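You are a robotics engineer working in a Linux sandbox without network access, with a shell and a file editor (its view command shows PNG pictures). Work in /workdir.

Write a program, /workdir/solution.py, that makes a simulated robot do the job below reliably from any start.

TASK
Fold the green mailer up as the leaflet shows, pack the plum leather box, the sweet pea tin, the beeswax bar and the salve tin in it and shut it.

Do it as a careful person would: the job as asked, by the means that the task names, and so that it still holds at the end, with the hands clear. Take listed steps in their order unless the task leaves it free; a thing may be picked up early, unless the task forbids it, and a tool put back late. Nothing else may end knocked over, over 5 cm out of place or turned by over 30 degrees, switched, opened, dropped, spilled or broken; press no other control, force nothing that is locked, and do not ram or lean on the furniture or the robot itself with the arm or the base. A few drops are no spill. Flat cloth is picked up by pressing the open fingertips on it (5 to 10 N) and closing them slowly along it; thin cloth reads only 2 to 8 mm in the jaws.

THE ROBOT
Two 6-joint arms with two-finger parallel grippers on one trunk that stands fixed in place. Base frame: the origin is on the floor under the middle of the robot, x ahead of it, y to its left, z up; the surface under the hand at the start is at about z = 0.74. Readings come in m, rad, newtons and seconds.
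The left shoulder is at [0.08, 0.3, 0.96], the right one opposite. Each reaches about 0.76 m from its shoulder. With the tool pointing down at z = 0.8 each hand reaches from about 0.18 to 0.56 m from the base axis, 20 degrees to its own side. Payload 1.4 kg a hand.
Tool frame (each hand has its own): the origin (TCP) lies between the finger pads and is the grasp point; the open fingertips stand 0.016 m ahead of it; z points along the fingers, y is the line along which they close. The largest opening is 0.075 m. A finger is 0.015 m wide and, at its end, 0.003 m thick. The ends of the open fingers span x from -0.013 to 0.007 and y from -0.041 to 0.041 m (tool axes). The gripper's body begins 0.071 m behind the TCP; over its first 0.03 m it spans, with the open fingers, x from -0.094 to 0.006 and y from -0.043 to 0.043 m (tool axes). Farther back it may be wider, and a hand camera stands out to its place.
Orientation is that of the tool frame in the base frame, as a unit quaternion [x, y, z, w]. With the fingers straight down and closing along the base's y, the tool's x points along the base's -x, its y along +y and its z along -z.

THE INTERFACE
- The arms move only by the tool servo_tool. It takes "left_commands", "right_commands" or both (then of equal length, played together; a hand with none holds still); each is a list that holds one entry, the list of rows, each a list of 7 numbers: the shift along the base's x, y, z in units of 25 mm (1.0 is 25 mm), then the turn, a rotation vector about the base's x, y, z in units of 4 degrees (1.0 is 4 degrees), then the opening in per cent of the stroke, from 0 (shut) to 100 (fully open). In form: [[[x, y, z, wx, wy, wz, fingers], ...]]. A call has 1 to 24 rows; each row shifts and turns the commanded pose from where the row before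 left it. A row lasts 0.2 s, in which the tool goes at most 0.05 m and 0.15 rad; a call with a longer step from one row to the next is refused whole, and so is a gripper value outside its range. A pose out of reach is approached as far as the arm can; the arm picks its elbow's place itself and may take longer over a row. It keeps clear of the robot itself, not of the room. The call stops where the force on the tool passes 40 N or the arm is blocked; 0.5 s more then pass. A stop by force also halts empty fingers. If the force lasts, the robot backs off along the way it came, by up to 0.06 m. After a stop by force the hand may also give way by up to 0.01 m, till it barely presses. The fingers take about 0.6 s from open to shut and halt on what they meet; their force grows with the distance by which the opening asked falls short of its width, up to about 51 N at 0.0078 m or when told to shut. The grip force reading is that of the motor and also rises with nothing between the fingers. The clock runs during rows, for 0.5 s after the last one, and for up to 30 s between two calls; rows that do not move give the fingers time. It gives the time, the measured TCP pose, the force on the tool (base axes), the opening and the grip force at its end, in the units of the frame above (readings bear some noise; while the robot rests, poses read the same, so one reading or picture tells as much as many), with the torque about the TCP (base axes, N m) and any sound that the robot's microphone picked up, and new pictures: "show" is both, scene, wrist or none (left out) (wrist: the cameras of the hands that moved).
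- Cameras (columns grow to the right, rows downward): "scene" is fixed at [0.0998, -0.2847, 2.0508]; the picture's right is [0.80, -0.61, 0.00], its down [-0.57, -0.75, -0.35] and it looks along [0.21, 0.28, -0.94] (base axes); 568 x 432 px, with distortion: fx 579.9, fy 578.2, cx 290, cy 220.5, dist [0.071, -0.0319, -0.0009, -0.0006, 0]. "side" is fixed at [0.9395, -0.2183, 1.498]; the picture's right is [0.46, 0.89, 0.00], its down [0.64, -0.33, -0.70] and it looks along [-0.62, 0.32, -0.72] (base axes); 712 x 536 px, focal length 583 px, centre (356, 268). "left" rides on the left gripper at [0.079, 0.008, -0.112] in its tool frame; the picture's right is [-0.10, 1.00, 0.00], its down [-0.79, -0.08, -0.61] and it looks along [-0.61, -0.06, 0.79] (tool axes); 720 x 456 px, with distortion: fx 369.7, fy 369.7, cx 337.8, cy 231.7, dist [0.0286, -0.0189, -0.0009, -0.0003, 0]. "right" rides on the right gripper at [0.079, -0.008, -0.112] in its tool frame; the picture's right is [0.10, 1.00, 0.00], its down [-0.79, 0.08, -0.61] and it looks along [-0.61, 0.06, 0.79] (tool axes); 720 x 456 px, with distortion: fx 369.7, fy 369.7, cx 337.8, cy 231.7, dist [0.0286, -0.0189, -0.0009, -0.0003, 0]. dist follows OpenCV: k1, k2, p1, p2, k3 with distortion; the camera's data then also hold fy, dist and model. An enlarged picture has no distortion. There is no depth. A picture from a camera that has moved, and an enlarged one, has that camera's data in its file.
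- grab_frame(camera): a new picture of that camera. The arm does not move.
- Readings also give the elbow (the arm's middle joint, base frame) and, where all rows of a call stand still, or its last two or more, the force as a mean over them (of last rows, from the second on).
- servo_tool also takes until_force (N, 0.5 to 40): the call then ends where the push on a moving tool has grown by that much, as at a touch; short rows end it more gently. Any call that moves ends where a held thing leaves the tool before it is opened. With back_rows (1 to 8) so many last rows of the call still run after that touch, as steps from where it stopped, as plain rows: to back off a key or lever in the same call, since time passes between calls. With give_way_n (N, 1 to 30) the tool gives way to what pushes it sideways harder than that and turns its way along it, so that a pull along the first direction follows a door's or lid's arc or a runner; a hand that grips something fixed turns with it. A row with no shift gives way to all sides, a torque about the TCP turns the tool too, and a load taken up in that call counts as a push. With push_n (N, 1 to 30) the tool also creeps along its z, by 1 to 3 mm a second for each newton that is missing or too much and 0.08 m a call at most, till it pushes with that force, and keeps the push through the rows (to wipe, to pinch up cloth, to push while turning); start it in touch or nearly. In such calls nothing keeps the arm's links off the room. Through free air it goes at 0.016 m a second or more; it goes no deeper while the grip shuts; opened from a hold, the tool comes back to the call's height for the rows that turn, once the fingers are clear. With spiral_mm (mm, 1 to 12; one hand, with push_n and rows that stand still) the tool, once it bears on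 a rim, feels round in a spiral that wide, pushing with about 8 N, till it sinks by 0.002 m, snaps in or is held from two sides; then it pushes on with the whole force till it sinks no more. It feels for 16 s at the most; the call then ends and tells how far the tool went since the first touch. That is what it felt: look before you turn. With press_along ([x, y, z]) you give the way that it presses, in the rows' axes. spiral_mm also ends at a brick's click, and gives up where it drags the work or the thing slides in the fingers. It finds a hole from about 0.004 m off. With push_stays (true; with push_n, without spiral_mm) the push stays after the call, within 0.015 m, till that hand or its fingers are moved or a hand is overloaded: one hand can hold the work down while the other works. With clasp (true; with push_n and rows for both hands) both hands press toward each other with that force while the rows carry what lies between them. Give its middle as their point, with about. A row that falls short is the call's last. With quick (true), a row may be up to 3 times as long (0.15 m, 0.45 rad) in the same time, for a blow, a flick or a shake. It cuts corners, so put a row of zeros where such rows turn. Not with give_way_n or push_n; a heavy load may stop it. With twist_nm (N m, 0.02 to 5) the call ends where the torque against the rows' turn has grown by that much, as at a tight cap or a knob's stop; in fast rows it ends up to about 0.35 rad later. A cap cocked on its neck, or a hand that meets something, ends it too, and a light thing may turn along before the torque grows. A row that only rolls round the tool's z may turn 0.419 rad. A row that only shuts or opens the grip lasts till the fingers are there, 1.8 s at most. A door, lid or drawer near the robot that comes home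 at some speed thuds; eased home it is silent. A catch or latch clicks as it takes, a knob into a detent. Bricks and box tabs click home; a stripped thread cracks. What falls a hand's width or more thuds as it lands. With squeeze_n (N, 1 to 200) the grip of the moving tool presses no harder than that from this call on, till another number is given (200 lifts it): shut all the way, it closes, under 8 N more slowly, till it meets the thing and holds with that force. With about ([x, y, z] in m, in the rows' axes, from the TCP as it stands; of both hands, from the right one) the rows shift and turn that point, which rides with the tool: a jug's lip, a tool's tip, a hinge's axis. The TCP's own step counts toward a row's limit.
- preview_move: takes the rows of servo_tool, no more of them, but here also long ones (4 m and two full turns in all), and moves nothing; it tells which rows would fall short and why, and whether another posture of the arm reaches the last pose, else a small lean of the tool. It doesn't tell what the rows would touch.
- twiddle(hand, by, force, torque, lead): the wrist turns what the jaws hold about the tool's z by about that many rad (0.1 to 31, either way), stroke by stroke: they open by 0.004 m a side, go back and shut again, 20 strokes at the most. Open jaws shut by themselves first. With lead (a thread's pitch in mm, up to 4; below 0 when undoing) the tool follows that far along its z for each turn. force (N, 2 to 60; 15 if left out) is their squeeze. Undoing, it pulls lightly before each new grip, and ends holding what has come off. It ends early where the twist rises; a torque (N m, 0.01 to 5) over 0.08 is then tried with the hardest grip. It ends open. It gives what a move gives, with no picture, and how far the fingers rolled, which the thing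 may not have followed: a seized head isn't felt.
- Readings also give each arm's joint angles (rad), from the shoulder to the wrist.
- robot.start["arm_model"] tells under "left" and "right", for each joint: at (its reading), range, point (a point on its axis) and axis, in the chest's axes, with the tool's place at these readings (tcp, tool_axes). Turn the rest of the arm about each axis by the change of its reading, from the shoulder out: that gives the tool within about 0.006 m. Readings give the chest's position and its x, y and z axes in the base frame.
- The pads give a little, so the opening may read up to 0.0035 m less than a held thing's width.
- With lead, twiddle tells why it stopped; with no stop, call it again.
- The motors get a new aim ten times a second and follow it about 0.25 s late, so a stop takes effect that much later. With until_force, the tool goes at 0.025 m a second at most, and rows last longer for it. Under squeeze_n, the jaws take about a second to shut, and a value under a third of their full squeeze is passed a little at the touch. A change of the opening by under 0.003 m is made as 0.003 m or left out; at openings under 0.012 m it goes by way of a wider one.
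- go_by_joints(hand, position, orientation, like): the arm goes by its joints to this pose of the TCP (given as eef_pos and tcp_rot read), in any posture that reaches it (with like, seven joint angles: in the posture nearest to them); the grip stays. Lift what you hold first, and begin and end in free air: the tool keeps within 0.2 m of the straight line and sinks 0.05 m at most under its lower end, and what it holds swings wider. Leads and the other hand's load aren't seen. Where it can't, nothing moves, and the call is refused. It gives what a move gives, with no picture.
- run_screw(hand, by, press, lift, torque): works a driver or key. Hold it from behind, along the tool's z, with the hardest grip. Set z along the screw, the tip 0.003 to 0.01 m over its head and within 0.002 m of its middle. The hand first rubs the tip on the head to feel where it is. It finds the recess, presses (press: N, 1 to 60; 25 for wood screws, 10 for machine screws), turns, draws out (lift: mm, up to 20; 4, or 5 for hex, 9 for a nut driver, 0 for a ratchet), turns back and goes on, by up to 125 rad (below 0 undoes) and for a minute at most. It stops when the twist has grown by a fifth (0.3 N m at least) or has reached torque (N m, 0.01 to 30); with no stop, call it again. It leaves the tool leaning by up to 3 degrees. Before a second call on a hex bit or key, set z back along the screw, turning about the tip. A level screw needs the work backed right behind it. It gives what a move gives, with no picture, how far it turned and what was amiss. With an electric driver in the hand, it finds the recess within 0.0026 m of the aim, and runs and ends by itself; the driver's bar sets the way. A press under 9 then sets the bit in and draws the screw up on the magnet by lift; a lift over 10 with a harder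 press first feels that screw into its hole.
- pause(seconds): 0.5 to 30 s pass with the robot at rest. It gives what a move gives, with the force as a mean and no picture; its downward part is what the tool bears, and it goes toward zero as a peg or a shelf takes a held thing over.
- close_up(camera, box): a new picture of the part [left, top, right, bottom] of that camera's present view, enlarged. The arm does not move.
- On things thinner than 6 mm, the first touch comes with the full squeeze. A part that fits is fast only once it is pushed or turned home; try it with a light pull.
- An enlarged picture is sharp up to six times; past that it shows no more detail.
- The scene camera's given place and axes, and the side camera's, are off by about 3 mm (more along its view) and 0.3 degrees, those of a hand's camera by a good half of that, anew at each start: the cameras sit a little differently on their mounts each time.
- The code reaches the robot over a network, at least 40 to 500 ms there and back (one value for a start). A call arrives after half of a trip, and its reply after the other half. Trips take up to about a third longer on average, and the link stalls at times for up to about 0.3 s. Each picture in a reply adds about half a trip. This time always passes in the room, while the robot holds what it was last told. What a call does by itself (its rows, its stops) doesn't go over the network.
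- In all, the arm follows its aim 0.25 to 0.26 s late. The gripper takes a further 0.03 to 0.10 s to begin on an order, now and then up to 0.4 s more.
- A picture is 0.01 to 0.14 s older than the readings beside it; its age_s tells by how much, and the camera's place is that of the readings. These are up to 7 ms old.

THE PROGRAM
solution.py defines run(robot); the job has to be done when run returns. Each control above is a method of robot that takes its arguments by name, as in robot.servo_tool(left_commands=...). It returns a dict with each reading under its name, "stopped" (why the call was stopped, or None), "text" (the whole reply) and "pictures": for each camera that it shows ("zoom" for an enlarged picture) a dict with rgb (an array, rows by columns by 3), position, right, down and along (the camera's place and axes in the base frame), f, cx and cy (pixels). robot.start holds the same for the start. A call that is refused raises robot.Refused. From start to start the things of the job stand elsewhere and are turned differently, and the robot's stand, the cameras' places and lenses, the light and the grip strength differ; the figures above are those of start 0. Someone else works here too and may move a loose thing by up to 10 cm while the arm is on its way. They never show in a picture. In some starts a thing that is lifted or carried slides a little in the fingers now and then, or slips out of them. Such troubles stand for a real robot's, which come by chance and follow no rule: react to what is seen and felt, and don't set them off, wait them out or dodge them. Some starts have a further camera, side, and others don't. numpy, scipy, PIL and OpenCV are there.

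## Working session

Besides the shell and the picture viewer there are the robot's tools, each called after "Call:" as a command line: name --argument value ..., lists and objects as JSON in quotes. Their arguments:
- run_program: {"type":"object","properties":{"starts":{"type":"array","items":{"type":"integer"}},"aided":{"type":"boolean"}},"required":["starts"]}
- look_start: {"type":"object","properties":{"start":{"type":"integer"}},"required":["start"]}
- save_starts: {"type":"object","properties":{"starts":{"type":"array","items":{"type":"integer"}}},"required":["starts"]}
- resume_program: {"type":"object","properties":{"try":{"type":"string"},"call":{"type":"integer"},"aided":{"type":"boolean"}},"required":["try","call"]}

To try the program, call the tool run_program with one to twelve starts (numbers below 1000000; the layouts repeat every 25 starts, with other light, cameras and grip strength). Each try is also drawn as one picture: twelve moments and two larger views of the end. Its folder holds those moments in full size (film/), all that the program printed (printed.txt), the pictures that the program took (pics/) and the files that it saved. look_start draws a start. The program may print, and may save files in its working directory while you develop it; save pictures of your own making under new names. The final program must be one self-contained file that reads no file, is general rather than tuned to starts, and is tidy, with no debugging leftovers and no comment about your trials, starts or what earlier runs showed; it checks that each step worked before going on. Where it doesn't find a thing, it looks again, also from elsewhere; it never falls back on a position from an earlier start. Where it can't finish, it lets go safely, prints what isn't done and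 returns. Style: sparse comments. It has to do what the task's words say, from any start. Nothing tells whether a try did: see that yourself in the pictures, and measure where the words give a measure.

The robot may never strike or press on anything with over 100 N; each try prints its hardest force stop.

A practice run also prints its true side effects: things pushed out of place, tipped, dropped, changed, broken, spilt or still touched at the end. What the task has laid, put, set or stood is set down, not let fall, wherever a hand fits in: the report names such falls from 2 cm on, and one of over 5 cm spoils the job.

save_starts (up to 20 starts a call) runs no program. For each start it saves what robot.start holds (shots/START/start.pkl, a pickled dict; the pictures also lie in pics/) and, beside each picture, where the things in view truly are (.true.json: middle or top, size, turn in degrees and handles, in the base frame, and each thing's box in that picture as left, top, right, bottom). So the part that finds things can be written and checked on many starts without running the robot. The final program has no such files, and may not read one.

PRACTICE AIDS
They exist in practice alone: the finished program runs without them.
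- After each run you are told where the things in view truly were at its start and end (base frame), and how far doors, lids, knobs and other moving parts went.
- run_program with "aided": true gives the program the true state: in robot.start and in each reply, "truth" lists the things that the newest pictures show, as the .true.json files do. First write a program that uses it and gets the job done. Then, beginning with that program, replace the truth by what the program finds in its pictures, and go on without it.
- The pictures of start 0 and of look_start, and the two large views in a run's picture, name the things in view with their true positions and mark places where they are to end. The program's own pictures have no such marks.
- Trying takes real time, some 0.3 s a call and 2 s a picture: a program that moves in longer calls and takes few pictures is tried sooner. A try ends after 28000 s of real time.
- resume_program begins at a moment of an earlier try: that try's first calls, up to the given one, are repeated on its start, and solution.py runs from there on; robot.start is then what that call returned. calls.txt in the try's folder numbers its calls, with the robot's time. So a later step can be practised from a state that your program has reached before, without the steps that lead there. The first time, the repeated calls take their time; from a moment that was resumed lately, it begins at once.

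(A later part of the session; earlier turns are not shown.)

View /workdir/pics/a.png

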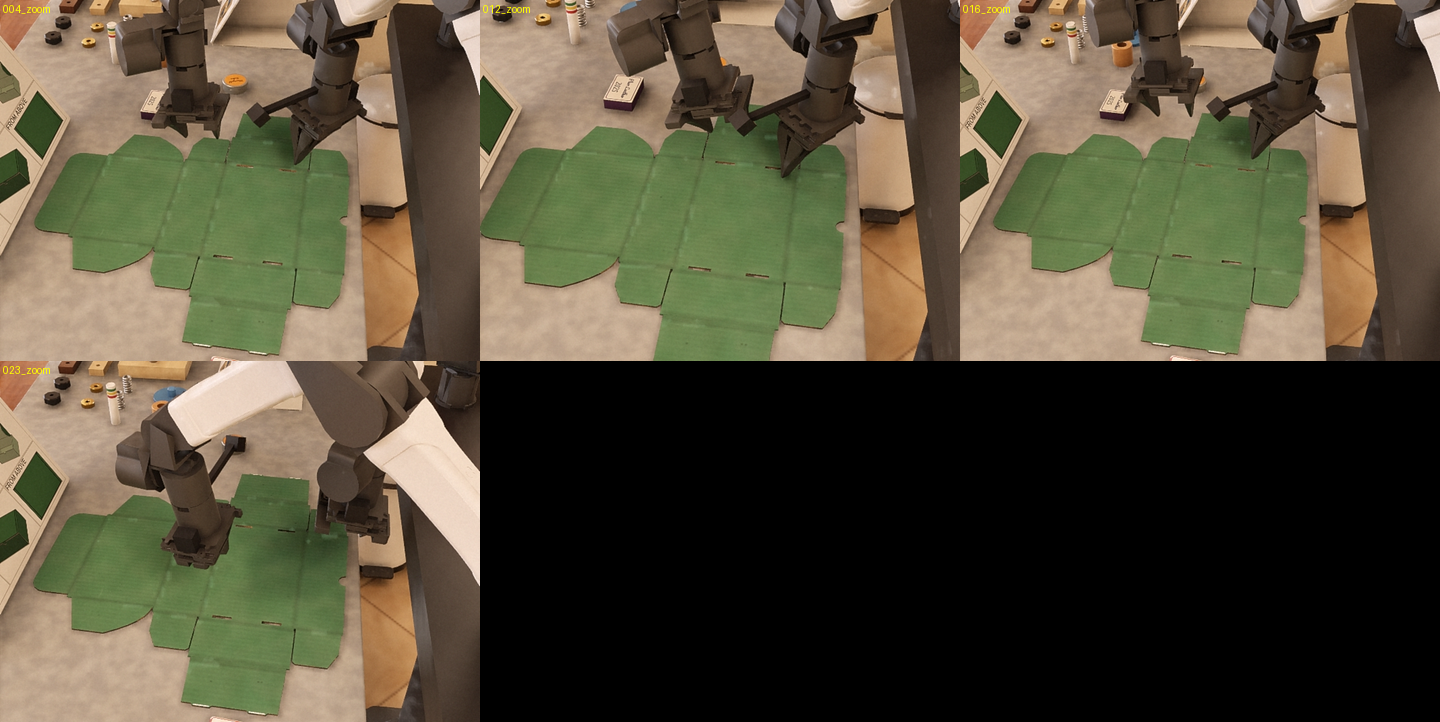

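```bash
cd /workdir; ls; ls src runs; wc -l src/*.py
```

```text
__pycache__
blank.py
cal1.pkl
cal1.py
cal2.py
dev.py
exp.py
geo.py
grip.py
ident.py
kin.py
last.sh
ls_truth.py
mk.sh
mont.py
old
pics
plate.py
runs
shots
solution.py
src
start0
t1.py
t2.py
t3.py
t4.py
util.py
runs:
003_start3
004_start2
005_start2
006_start2
007_start5
008_start2
009_start2
010_start2
011_start2
012_start2
013_start2
014_start2
015_start2
016_start2
017_start2
018_start2
019_start2

src:
a_core.py
b_model.py
c_space.py
d_view.py
e_motion.py
g_work.py
x_base.py
  135 src/a_core.py
   89 src/b_model.py
  233 src/c_space.py
  267 src/d_view.py
  152 src/e_motion.py
  233 src/g_work.py
  111 src/x_base.py
 1220 total
```

```bash
cd /workdir; cat src/a_core.py src/b_model.py src/c_space.py
```

```text
from contextlib import suppress
from itertools import product

import cv2
import numpy as np
from scipy.spatial.transform import Rotation as Rot

HANDS = ('left', 'right')
SIDE = {'left': 1, 'right': -1}
OTHER = {'left': 'right', 'right': 'left'}
EX, EY, EZ = np.eye(3)
TABLE_Z = 0.74
rad, deg = np.radians, np.degrees


class Failure(Exception):
    pass


def mm(*values):
    return np.array(values, float) / 1000


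def unit(v):
    return np.asarray(v, float) / np.linalg.norm(v)


def rot(axis, angle):
    return cv2.Rodrigues(np.asarray(axis, float) * float(angle))[0]


def rotvec(R):
    return Rot.from_matrix(R).as_rotvec()


def pose(R=np.eye(3), p=(0, 0, 0)):
    T = np.zeros(np.broadcast_shapes(np.shape(R)[:-2], np.shape(p)[:-1]) + (4, 4))
    T[..., :3, :3], T[..., :3, 3], T[..., 3, 3] = R, p, 1
    return T


def inv(T):
    return pose(T[:3, :3].T, -T[:3, :3].T @ T[:3, 3])


def apply(T, X):
    return np.asarray(X, float) @ T[:3, :3].T + T[:3, 3]


def hinge(point, axis, angle):
    R = rot(axis, angle)
    return pose(R, point - R @ point)


def shifted(T, by):
    return pose(p=by) @ T


def between(A, B, t):
    turn = rotvec(B[:3, :3] @ A[:3, :3].T)
    return pose(rot(turn, t) @ A[:3, :3], A[:3, 3] + t * (B[:3, 3] - A[:3, 3]))


def distance(A, B):
    return np.linalg.norm(A[:3, 3] - B[:3, 3]), np.linalg.norm(rotvec(A[:3, :3] @ B[:3, :3].T))


def heading(T):
    return np.arctan2(T[1, 0], T[0, 0])


def steps(first, last, size):
    return np.linspace(first, last, max(2, int(np.ceil(abs(last - first) / size)) + 1))


Q_MIN = np.array([-2.583, -1.536, 0.035, -1.536, 0.035, -2.059])
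Q_MAX = np.array([3.019, 2.059, 3.054, 1.536, 3.107, 2.059])
STIFFNESS = np.array([80, 80, 80, 10, 10, 10.0])
UPPER_ARM, FOREARM = 0.264, np.hypot(0.245, 0.06)
DOWN = np.diag([-1.0, 1.0, -1.0])
TIP = mm(0, 0, 16)
STROKE = 0.075


def joint_frames(hand, q):
    """Tool pose, and a point and the axis of each joint."""
    s = SIDE[hand]
    q0, q1, q2, q3, q4, q5 = np.moveaxis(q, -1, 0)[..., None]
    ahead = np.cos(q0) * EX - s * np.sin(q0) * EY
    across = np.cos(q0) * EY + s * np.sin(q0) * EX

    def slanted(angle):
        return np.sin(angle) * ahead + np.cos(angle) * EZ

    foot = 0 * ahead + (0.06, 0.3 * s, 0.96)
    shoulder = foot + 0.02 * ahead
    elbow = shoulder + UPPER_ARM * slanted(q1)
    top = elbow + 0.245 * slanted(q1 + q2) + 0.06 * slanted(q1 + q2 - np.pi / 2)
    down, forward = slanted(q1 + q2 + q3), slanted(q1 + q2 + q3 - np.pi / 2)
    wrist = top + 0.074 * down
    z, side = np.sin(q4) * down - s * np.cos(q4) * across, np.sin(q4) * across + s * np.cos(q4) * down
    x, y = -np.cos(q5) * forward - s * np.sin(q5) * side, np.cos(q5) * side - s * np.sin(q5) * forward
    return (pose(np.stack([x, y, z], -1), wrist + 0.044 * x + 0.1663 * z),
            np.stack([foot, shoulder, elbow, top, wrist, wrist], -2),
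            np.stack([0 * ahead - s * EZ, across, across, across, s * forward, -s * z], -2))


def give(hand, q, push):
    """How far the soft joints' aims must lead for the fingertips to exert this force."""
    T, points, axes = joint_frames(hand, q)
    tip = T[..., None, :3, :] @ (*TIP, 1)
    return np.cross(axes, tip - points) @ np.asarray(push, float) / STIFFNESS


def solve_joints(hand, T):
    """Elbow-up joint angles for tool poses; the elbow's angle is negative where the arm is too short."""
    s = SIDE[hand]
    x, y, z = np.moveaxis(T[..., :3, :] @ (-0.044, 0, -0.1663, 1) - (0.06, 0.3 * s, 0.96), -1, 0)
    yaw = np.arctan2(y, x)
    R = T[..., :3, :3] @ DOWN
    cos, sin = np.cos(yaw)[..., None], np.sin(yaw)[..., None]
    ahead, across = cos * R[..., 0, :] + sin * R[..., 1, :], cos * R[..., 1, :] - sin * R[..., 0, :]
    pitch = np.arctan2(ahead[..., 2], R[..., 2, 2])
    lean = -np.arcsin(np.clip(across[..., 2], -1, 1))
    roll = np.arctan2(across[..., 0], across[..., 1])
    u, v = np.hypot(x, y) - 0.02 + 0.074 * np.sin(pitch), z + 0.074 * np.cos(pitch)
    c = (u * u + v * v - UPPER_ARM ** 2 - FOREARM ** 2) / (2 * UPPER_ARM * FOREARM)
    bend = np.arccos(np.clip(c, -1, 1))
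    shoulder = np.arctan2(u, v) - np.arctan2(FOREARM * np.sin(bend), UPPER_ARM + FOREARM * np.cos(bend))
    elbow = np.where(c > 1, -c, bend + np.arctan2(0.06, 0.245))
    return np.stack([-s * yaw, shoulder, elbow, pitch + np.pi - shoulder - elbow, np.pi / 2 + s * lean, s * roll], -1)


def joint_room(q):
    return np.minimum(np.minimum(q - Q_MIN, Q_MAX - q).min(-1), q[..., 2] - 0.5)


# The blank, in its own frame: origin under the middle of the floor, x toward the lid, y to the left.
CARD = 0.0028


class Panel:
    def __init__(self, parent, point, axis, outline, holes=()):
        self.parent, self.axis, self.point = parent, np.array(axis, float), mm(*point, 500 * CARD)
        self.rings = [np.array(ring, float) / 1000 for ring in (outline, *holes)]
        self.length = np.ptp(self.rings[0] @ self.axis[:2])
        hull = cv2.convexHull(np.array(outline, np.float32))[:, 0] / 1000
        sides = np.roll(hull, -1, 0) - hull
        self.walls = np.c_[sides[:, 1], -sides[:, 0]] / np.linalg.norm(sides, axis=1)[:, None]
        self.limits = (self.walls * hull).sum(1)
        spots, normals = [], []
        for k, ring in enumerate(self.rings):
            ahead = np.roll(ring, -1, 0)
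            sense = np.sign((ring[:, 0] * ahead[:, 1] - ring[:, 1] * ahead[:, 0]).sum()) * (-1 if k else 1)
            for a, b in zip(ring, ahead):
                n = int(round(np.linalg.norm(b - a) / 0.005))
                for t in (np.arange(n) + 0.5) / max(n, 1):
                    spots.append([*(a + t * (b - a)), 0])
                    normals.append(sense * unit([b[1] - a[1], a[0] - b[0], 0]))
        self.spots, self.normals = np.array(spots), np.array(normals)

    def beyond(self, flat):
        return (self.walls @ flat.T - self.limits[:, None]).max(0)


def make_panels():
    def both(half):
        return half + [(x, -y) for x, y in half[::-1]]

    def wide(half):
        return half + [(-x, y) for x, y in half[::-1]]

    slots = [[(a * 21.5, b * 98.8), (a * 49, b * 98.8), (a * 49, b * 104), (a * 21.5, b * 104)]
             for a in (1, -1) for b in (1, -1)]
    panels = {
        'floor': Panel(None, (0, 0), EZ, both([(-66.5, 108.2), (66.5, 108.2)]), slots),
        'front': Panel('floor', (-66.5, 0), EY, both(
            [(-123.3, 2), (-124.8, 5.6), (-128.4, 9.5), (-134, 11.3), (-134, 105), (-66.5, 105)])),
        'back': Panel('floor', (66.5, 0), -EY, both([(66.5, 105), (134.2, 105)])),
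        'lid': Panel('back', (134.2, 0), -EY, both([(134.2, 97.5), (263.5, 97.5)])),
        'tuck': Panel('lid', (263.5, 0), -EY, both(
            [(263.5, 91.8), (302, 91.8), (311, 90.3), (317.7, 86.5), (323.3, 78.8), (325, 70)]))}
    ear = [(70, 104.8), (70, 162.5), (73.5, 166.6), (116, 166.6), (129, 142.5), (131.3, 104.8)]
    for hand, s in SIDE.items():
        for name, parent, at, outline in (
                ('front ear', 'front', 104.8, [(-x, y) for x, y in ear]),
                ('back ear', 'back', 104.8, ear),
                ('outer', 'floor', 108.2, wide([(68, 108.2), (68, 176.3)])),
                ('top', hand + ' outer', 176.3, wide([(64, 176.3), (64, 183.1)])),
                ('inner', hand + ' top', 183.1, wide([(62.8, 183.1), (60.5, 248.3)])),
                ('wing', 'lid', 96, [(137, 96), (139, 106.5), (143, 115), (151, 126), (162.3, 136.3),
                                     (191.8, 155.2), (235.8, 155.2), (257.6, 96)])):
            panels[f'{hand} {name}'] = Panel(parent, (0, s * at), s * EX, [(x, s * y) for x, y in outline])
    for name, panel in panels.items():
        outside = (panel.spots + 0.0007 * panel.normals)[:, :2]
        panel.cut = np.all([other.beyond(outside) > 0 for other in panels.values() if other is not panel], 0)
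        panel.chain = [] if panel.parent is None else panels[panel.parent].chain + [name]
    return panels


PANELS = make_panels()
FOLDS = [name for name in PANELS if name != 'floor']


def panel_poses(M, angles):
    """Pose of each panel, from the floor's pose and the fold angles in degrees."""
    poses = {'floor': M}
    for name in FOLDS:
        panel = PANELS[name]
        poses[name] = poses[panel.parent] @ hinge(panel.point, panel.axis, rad(angles.get(name, 0)))
    return poses


def first_hit(eye, targets, poses, skip=None):
    """How far along each ray (1 at its target) the first panel lies."""
    nearest = np.full(len(targets), np.inf)
    for name, T in poses.items():
        if name != skip:
            start = (eye - T[:3, 3]) @ T[:3, :3]
            rays = (targets - eye) @ T[:3, :3]
            t = (np.clip(start[2], 0, CARD) - start[2]) / (rays[:, 2] + 1e-12)
            hit = (t > 0) & (PANELS[name].beyond(start[:2] + t[:, None] * rays[:, :2]) < 0)
            nearest[hit] = np.minimum(nearest[hit], t[hit])
    return nearest


def finger_balls():
    """Rows of x, y (outward from the pad), z and radius in mm."""
    balls = []
    for z, r, n in ((14.5, 1.5, 3), (8, 2, 3), (0, 2.4, 4), (-10, 3, 5), (-22, 5, 5), (-36, 8, 5), (-52, 11, 5), (-64, 12, 5)):
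        slant = max(-94, -6 - (16 - z) * 88 / 73)
        for t in np.linspace(0, 1, n):
            thick = max(min(r, 3), r * (1 - 0.4 * t))
            balls.append((6 - r + t * (slant + 1.5 * thick - 6 + r), thick, z, thick))
    return balls


def tool_balls(hand, finger, rail):
    """Centres, radii and the jaw that carries each."""
    eye = np.array([90, 8 * SIDE[hand], -122])
    balls = [(x, jaw * y, z, r, jaw) for x, y, z, r in finger for jaw in (1, -1)]
    balls += [(*ball, 0) for ball in rail]
    balls += [(-44, 0, -115, 32, 0), (-44, 0, -140, 33, 0), (-44, 0, -170, 42, 0), (*eye, 20, 0)]
    balls += [(*(eye * (t, t, 1)), 10, 0) for t in (0, 0.22, 0.44, 0.66)]
    balls = np.array(balls, float)
    return balls[:, :3] / 1000, balls[:, 3] / 1000, balls[:, 4]


FINE = {hand: tool_balls(hand, finger_balls(),
                         [(x, y, -86, 15) for x in (-79, -56, -32, -9) for y in (-28, 0, 28)]
                         + [(x, y, -78, 7) for x in (-87, -1) for y in (-36, 36)]) for hand in HANDS}
COARSE = {hand: tool_balls(hand, [(-3, 2, 4, 13), (-17, 5, -22, 24), (-14, 10, -55, 25), (-48, 9, -50, 24), (-81, 11, -64, 19)],
                           [(x, y, -85, 28) for x in (-74, -14) for y in (-23, 23)]) for hand in HANDS}
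LINK_RADII = mm(41, 42, 41, 35, 35, 35, 52, 52, 46, 38, 38, 38)


def body(hand, q, gap, model):
    """Centres and radii of balls that cover the hand and the arm, for several sets of joint angles."""
    centres, radii, jaws = model[hand]
    centres = centres + np.outer(jaws * gap / 2, EY)
    T, points, axes = joint_frames(hand, np.reshape(q, (-1, 6)))
    _, shoulder, elbow, top, wrist, _ = points.transpose(1, 0, 2)
    knee = elbow + (top - elbow) * 0.29 + np.cross(top - elbow, axes[:, 1]) * 0.175
    links = [wrist + 0.063 * SIDE[hand] * axes[:, 4], (wrist + top) / 2] + [top + t * (knee - top) for t in (0, 0.24, 0.48, 0.72, 1)]
    links += [(knee + elbow) / 2] + [elbow + t * (shoulder - elbow) for t in (0, 0.25, 0.5, 0.75)]
    tool = centres @ T[:, :3, :3].transpose(0, 2, 1) + T[:, None, :3, 3]
    return np.concatenate([tool, np.stack(links, 1)], 1), np.r_[radii, LINK_RADII]


def box_distance(X, T, half):
    beyond = np.abs(apply(inv(T), X)) - half
    return np.linalg.norm(np.maximum(beyond, 0), axis=-1) + np.minimum(beyond.max(-1), 0)


STAND = [(pose(p=(0.025, 0, 0.82)), mm(135, 440, 30)), (pose(p=(-0.1, 0, 1.2)), mm(40, 40, 400))]
MARGINS = np.r_[np.clip(0.14 * np.linalg.norm(FINE['left'][0] - TIP, axis=1) - 0.003, -0.002, 0.014), np.full(len(LINK_RADII), 0.016)]
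ARM_MARGIN, STAND_MARGIN = 0.024, 0.016
TIGHT = 60


def stand_room(X, radii):
    return np.min([(box_distance(X[:, :-3], *box) - radii[:-3]).min(1) for box in STAND], 0)


def apart(left, right):
    (X, a), (Y, b) = left, right
    return (np.linalg.norm(X[:, :, None] - Y[:, None], axis=-1) - a[:, None] - b).min((1, 2))


def overlap(X, radii, others):
    flat, (centres, sizes) = X.reshape(-1, 3).astype(np.float32), (np.float32(part) for part in others)
    room = np.sqrt(np.abs((flat ** 2).sum(1) + (centres ** 2).sum(1)[:, None] - 2 * centres @ flat.T)) - sizes[:, None]
    return (radii - room.min(0).reshape(X.shape[:2])).max(1)


class Space:
    """What a hand keeps clear of: the table, panels, boxes, the robot's stand and the other arm.

    The arms keep apart both where they are and where their aims lead, as the robot's own check asks."""

    def __init__(self, panels, boxes=(), arm=None, lead=None):
        self.panels, self.boxes, self.arm, self.lead = panels, list(boxes), arm, lead

    def beside(self, hand, T, gap, push=(0, 0, 0)):
        q = solve_joints(hand, T)
        arm, lead = ((X[0], radii) for X, radii in (body(hand, a, gap, COARSE) for a in (q, q + give(hand, q, push))))
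        return Space(self.panels, self.boxes, arm, lead)

    def room(self, X, reach):
        room = X[:, 2] - TABLE_Z
        for T, half in self.boxes:
            near = np.flatnonzero(X[:, 2] < T[2, 3] + np.abs(T[2, :3]) @ half + reach)
            room[near] = np.minimum(room[near], box_distance(X[near], T, half))
        for name, T in self.panels.items():
            off = np.abs(X @ T[:3, 2] - T[:3, 3] @ T[:3, 2] - CARD / 2) - CARD / 2
            near = np.flatnonzero(off < reach)
            flat = (X[near] - T[:3, 3]) @ T[:3, :2]
            beyond = PANELS[name].beyond(flat)
            room[near] = np.minimum(room[near], np.hypot(np.maximum(beyond, 0), np.maximum(off[near], 0)))
        return room

    def cost(self, hand, T, gap, extra=0.0, push=(0, 0, 0)):
        """Roughly the square, in mm, of how much room is missing at each tool pose; over TIGHT is too little."""
        q = solve_joints(hand, T)
        cost = (np.maximum(0.16 - joint_room(q), 0) * 75) ** 2
        live = np.flatnonzero(cost < 400)
        cost[cost >= 400] = 1e4
        if not len(live):
            return cost
        places = [(q[live], self.arm)]
        if np.any(push) or self.arm and np.any(self.arm[0] != self.lead[0]):
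            lead = q[live] + give(hand, q[live], push)
            cost[live] += (np.maximum(0.06 - joint_room(lead), 0) * 100) ** 2
            places.append((lead, self.lead))
        lack = np.zeros(len(live))
        for angles, other in places:
            X, radii = body(hand, angles, gap, COARSE)
            lack = np.maximum(lack, STAND_MARGIN - stand_room(X, radii))
            if other:
                lack = np.maximum(lack, overlap(X, radii, other) + ARM_MARGIN + extra)
        cost[live] += (800 * lack) ** 2
        live = live[cost[live] < 400]
        X, radii = body(hand, q[live], gap, FINE)
        reach = np.tile(radii + MARGINS + extra, len(live))
        lack = 1000 * np.maximum(reach - self.room(X.reshape(-1, 3), reach), 0).reshape(X.shape[:2])
        cost[live] += 0.7 * lack.max(1, initial=0) ** 2 + 0.15 * (lack ** 2).sum(1)
        return cost


def orientations():
    k = np.arange(190) + 0.5
    tilt, bearing = np.arccos(1 - 1.1 * k / len(k)), k * np.pi * (3 - 5 ** 0.5)
    leans = Rot.from_rotvec(np.c_[np.cos(bearing), np.sin(bearing), 0 * k] * tilt[:, None]).as_matrix()
    return np.array([lean @ rot(EZ, roll) @ DOWN for lean in leans for roll in rad(np.arange(0, 360, 15))])


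ORIENTATIONS = orientations()
JITTER = Rot.from_rotvec(np.r_[[[0, 0, 0]], np.random.default_rng(0).normal(0, rad(4), (120, 3))]).as_matrix()


class Station:
    """A moment of a stroke: place(R) gives the tool poses for orientations R, and what each costs."""

    def __init__(self, space, gap=0.0, push=(0, 0, 0), place=None):
        self.place, self.space, self.gap, self.push = place, space, gap, push


def steer(hand, stations):
    """Tool poses through the stations that keep the most room and turn little, and the worst cost among them."""
    options = [ORIENTATIONS] * len(stations)
    for _ in range(3):
        layers, total = [], None
        for station, R in zip(stations, options):
            T, wish = station.place(R)
            T, wish = T[wish < 200], wish[wish < 200]
            cost = station.space.cost(hand, T, station.gap, push=station.push)
            keep = np.flatnonzero(cost < 400)
            if not len(keep):
                return None, np.inf
            T, cost, own = T[keep], cost[keep], (cost + wish)[keep]
            came = None
            if layers:
                agree = (T[:, :3, :3].reshape(-1, 9) @ layers[-1][0][:, :3, :3].reshape(-1, 9).T).astype(np.float32)
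                turn = (3 - agree) * deg(1) ** 2
                through = total.astype(np.float32) + 0.02 * turn + 2 * np.maximum(turn - 22 ** 2, 0)
                came = through.argmin(1)
                own = own + through[np.arange(len(came)), came]
            layers.append((T, cost, came))
            total = own
        k, path, worst = total.argmin(), [], 0
        for T, cost, came in layers[::-1]:
            path.insert(0, T[k])
            worst = max(worst, cost[k])
            k = None if came is None else came[k]
        options = [JITTER @ T[:3, :3] for T in path]
    if max(distance(A, B)[1] for A, B in zip(path, path[1:])) > rad(30):
        worst = max(worst, 2 * TIGHT)
    return path, worst


def choose(hand, strokes, stations, wish):
    """The best of several whole strokes (stroke, station, 4, 4), and its worst cost."""
    worst, total = np.zeros(len(strokes)), np.array(wish, float)
    for k, station in enumerate(stations):
        live = np.flatnonzero(worst < 400)
        cost = station.space.cost(hand, strokes[live, k], station.gap, push=station.push)
        worst[live] = np.maximum(worst[live], cost)
        total[live] += cost / len(stations)
    best = np.argmin(total + worst)
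    return best, worst[best]


def joint_line(hand, A, B):
    a, b = solve_joints(hand, A), solve_joints(hand, B)
    shift, turn = distance(A, B)
    n = int(np.ceil(max(shift / 0.02, turn / 0.09, np.abs(a - b).max() / 0.1, 1)))
    return [joint_frames(hand, a + t * (b - a))[0] for t in np.arange(1, n + 1) / n]


def route(hand, A, B, gap, space):
    """A clear way between two tool poses, as a list of poses, or None."""
    extra = 0.008
    allowed = max(20, 10 + 1.3 * space.cost(hand, np.array([A, B]), gap, extra).max())
    random = np.random.default_rng(1)

    def leg(C, D):
        line = joint_line(hand, C, D)
        return line if space.cost(hand, np.array(line), gap, extra).max() < allowed else None

    def exits(T):
        found = [T]
        for length in (0.04, 0.08, 0.13):
            for way in (EZ, -T[:3, 2], unit(EZ + SIDE[hand] * EY), SIDE[hand] * EY, unit(EZ - EX)):
                C = shifted(T, length * way)
                if space.cost(hand, np.array([C]), gap, extra)[0] < 20 and leg(T, C):
                    found.append(C)
        return found

    direct = leg(A, B)
    if direct:
        return direct
    starts, ends = exits(A), exits(B)
    ways = [(C, D) for C in starts for D in ends]
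    ways.sort(key=lambda way: sum(distance(*pair)[0] for pair in zip((A, *way), (*way, B))))
    ways = ways[1:40]
    for k in range(150):
        C, D = starts[random.integers(len(starts))], ends[random.integers(len(ends))]
        via = between(C, D, random.uniform(0.2, 0.8))
        spread = 0.03 + 0.0008 * k
        via = pose(rot(random.normal(0, 4 * spread, 3), 1) @ via[:3, :3],
                   via[:3, 3] + spread * (random.normal(0, 1, 3) + EZ + SIDE[hand] * EY / 2))
        if space.cost(hand, np.array([via]), gap, extra)[0] < 20:
            ways.append((C, via, D))
    for way in ways:
        if all(leg(C, D) for C, D in zip(way, way[1:])):
            return [T for C, D in zip((A, *way), (*way, B)) if C is not D for T in joint_line(hand, C, D)]
    return None
```

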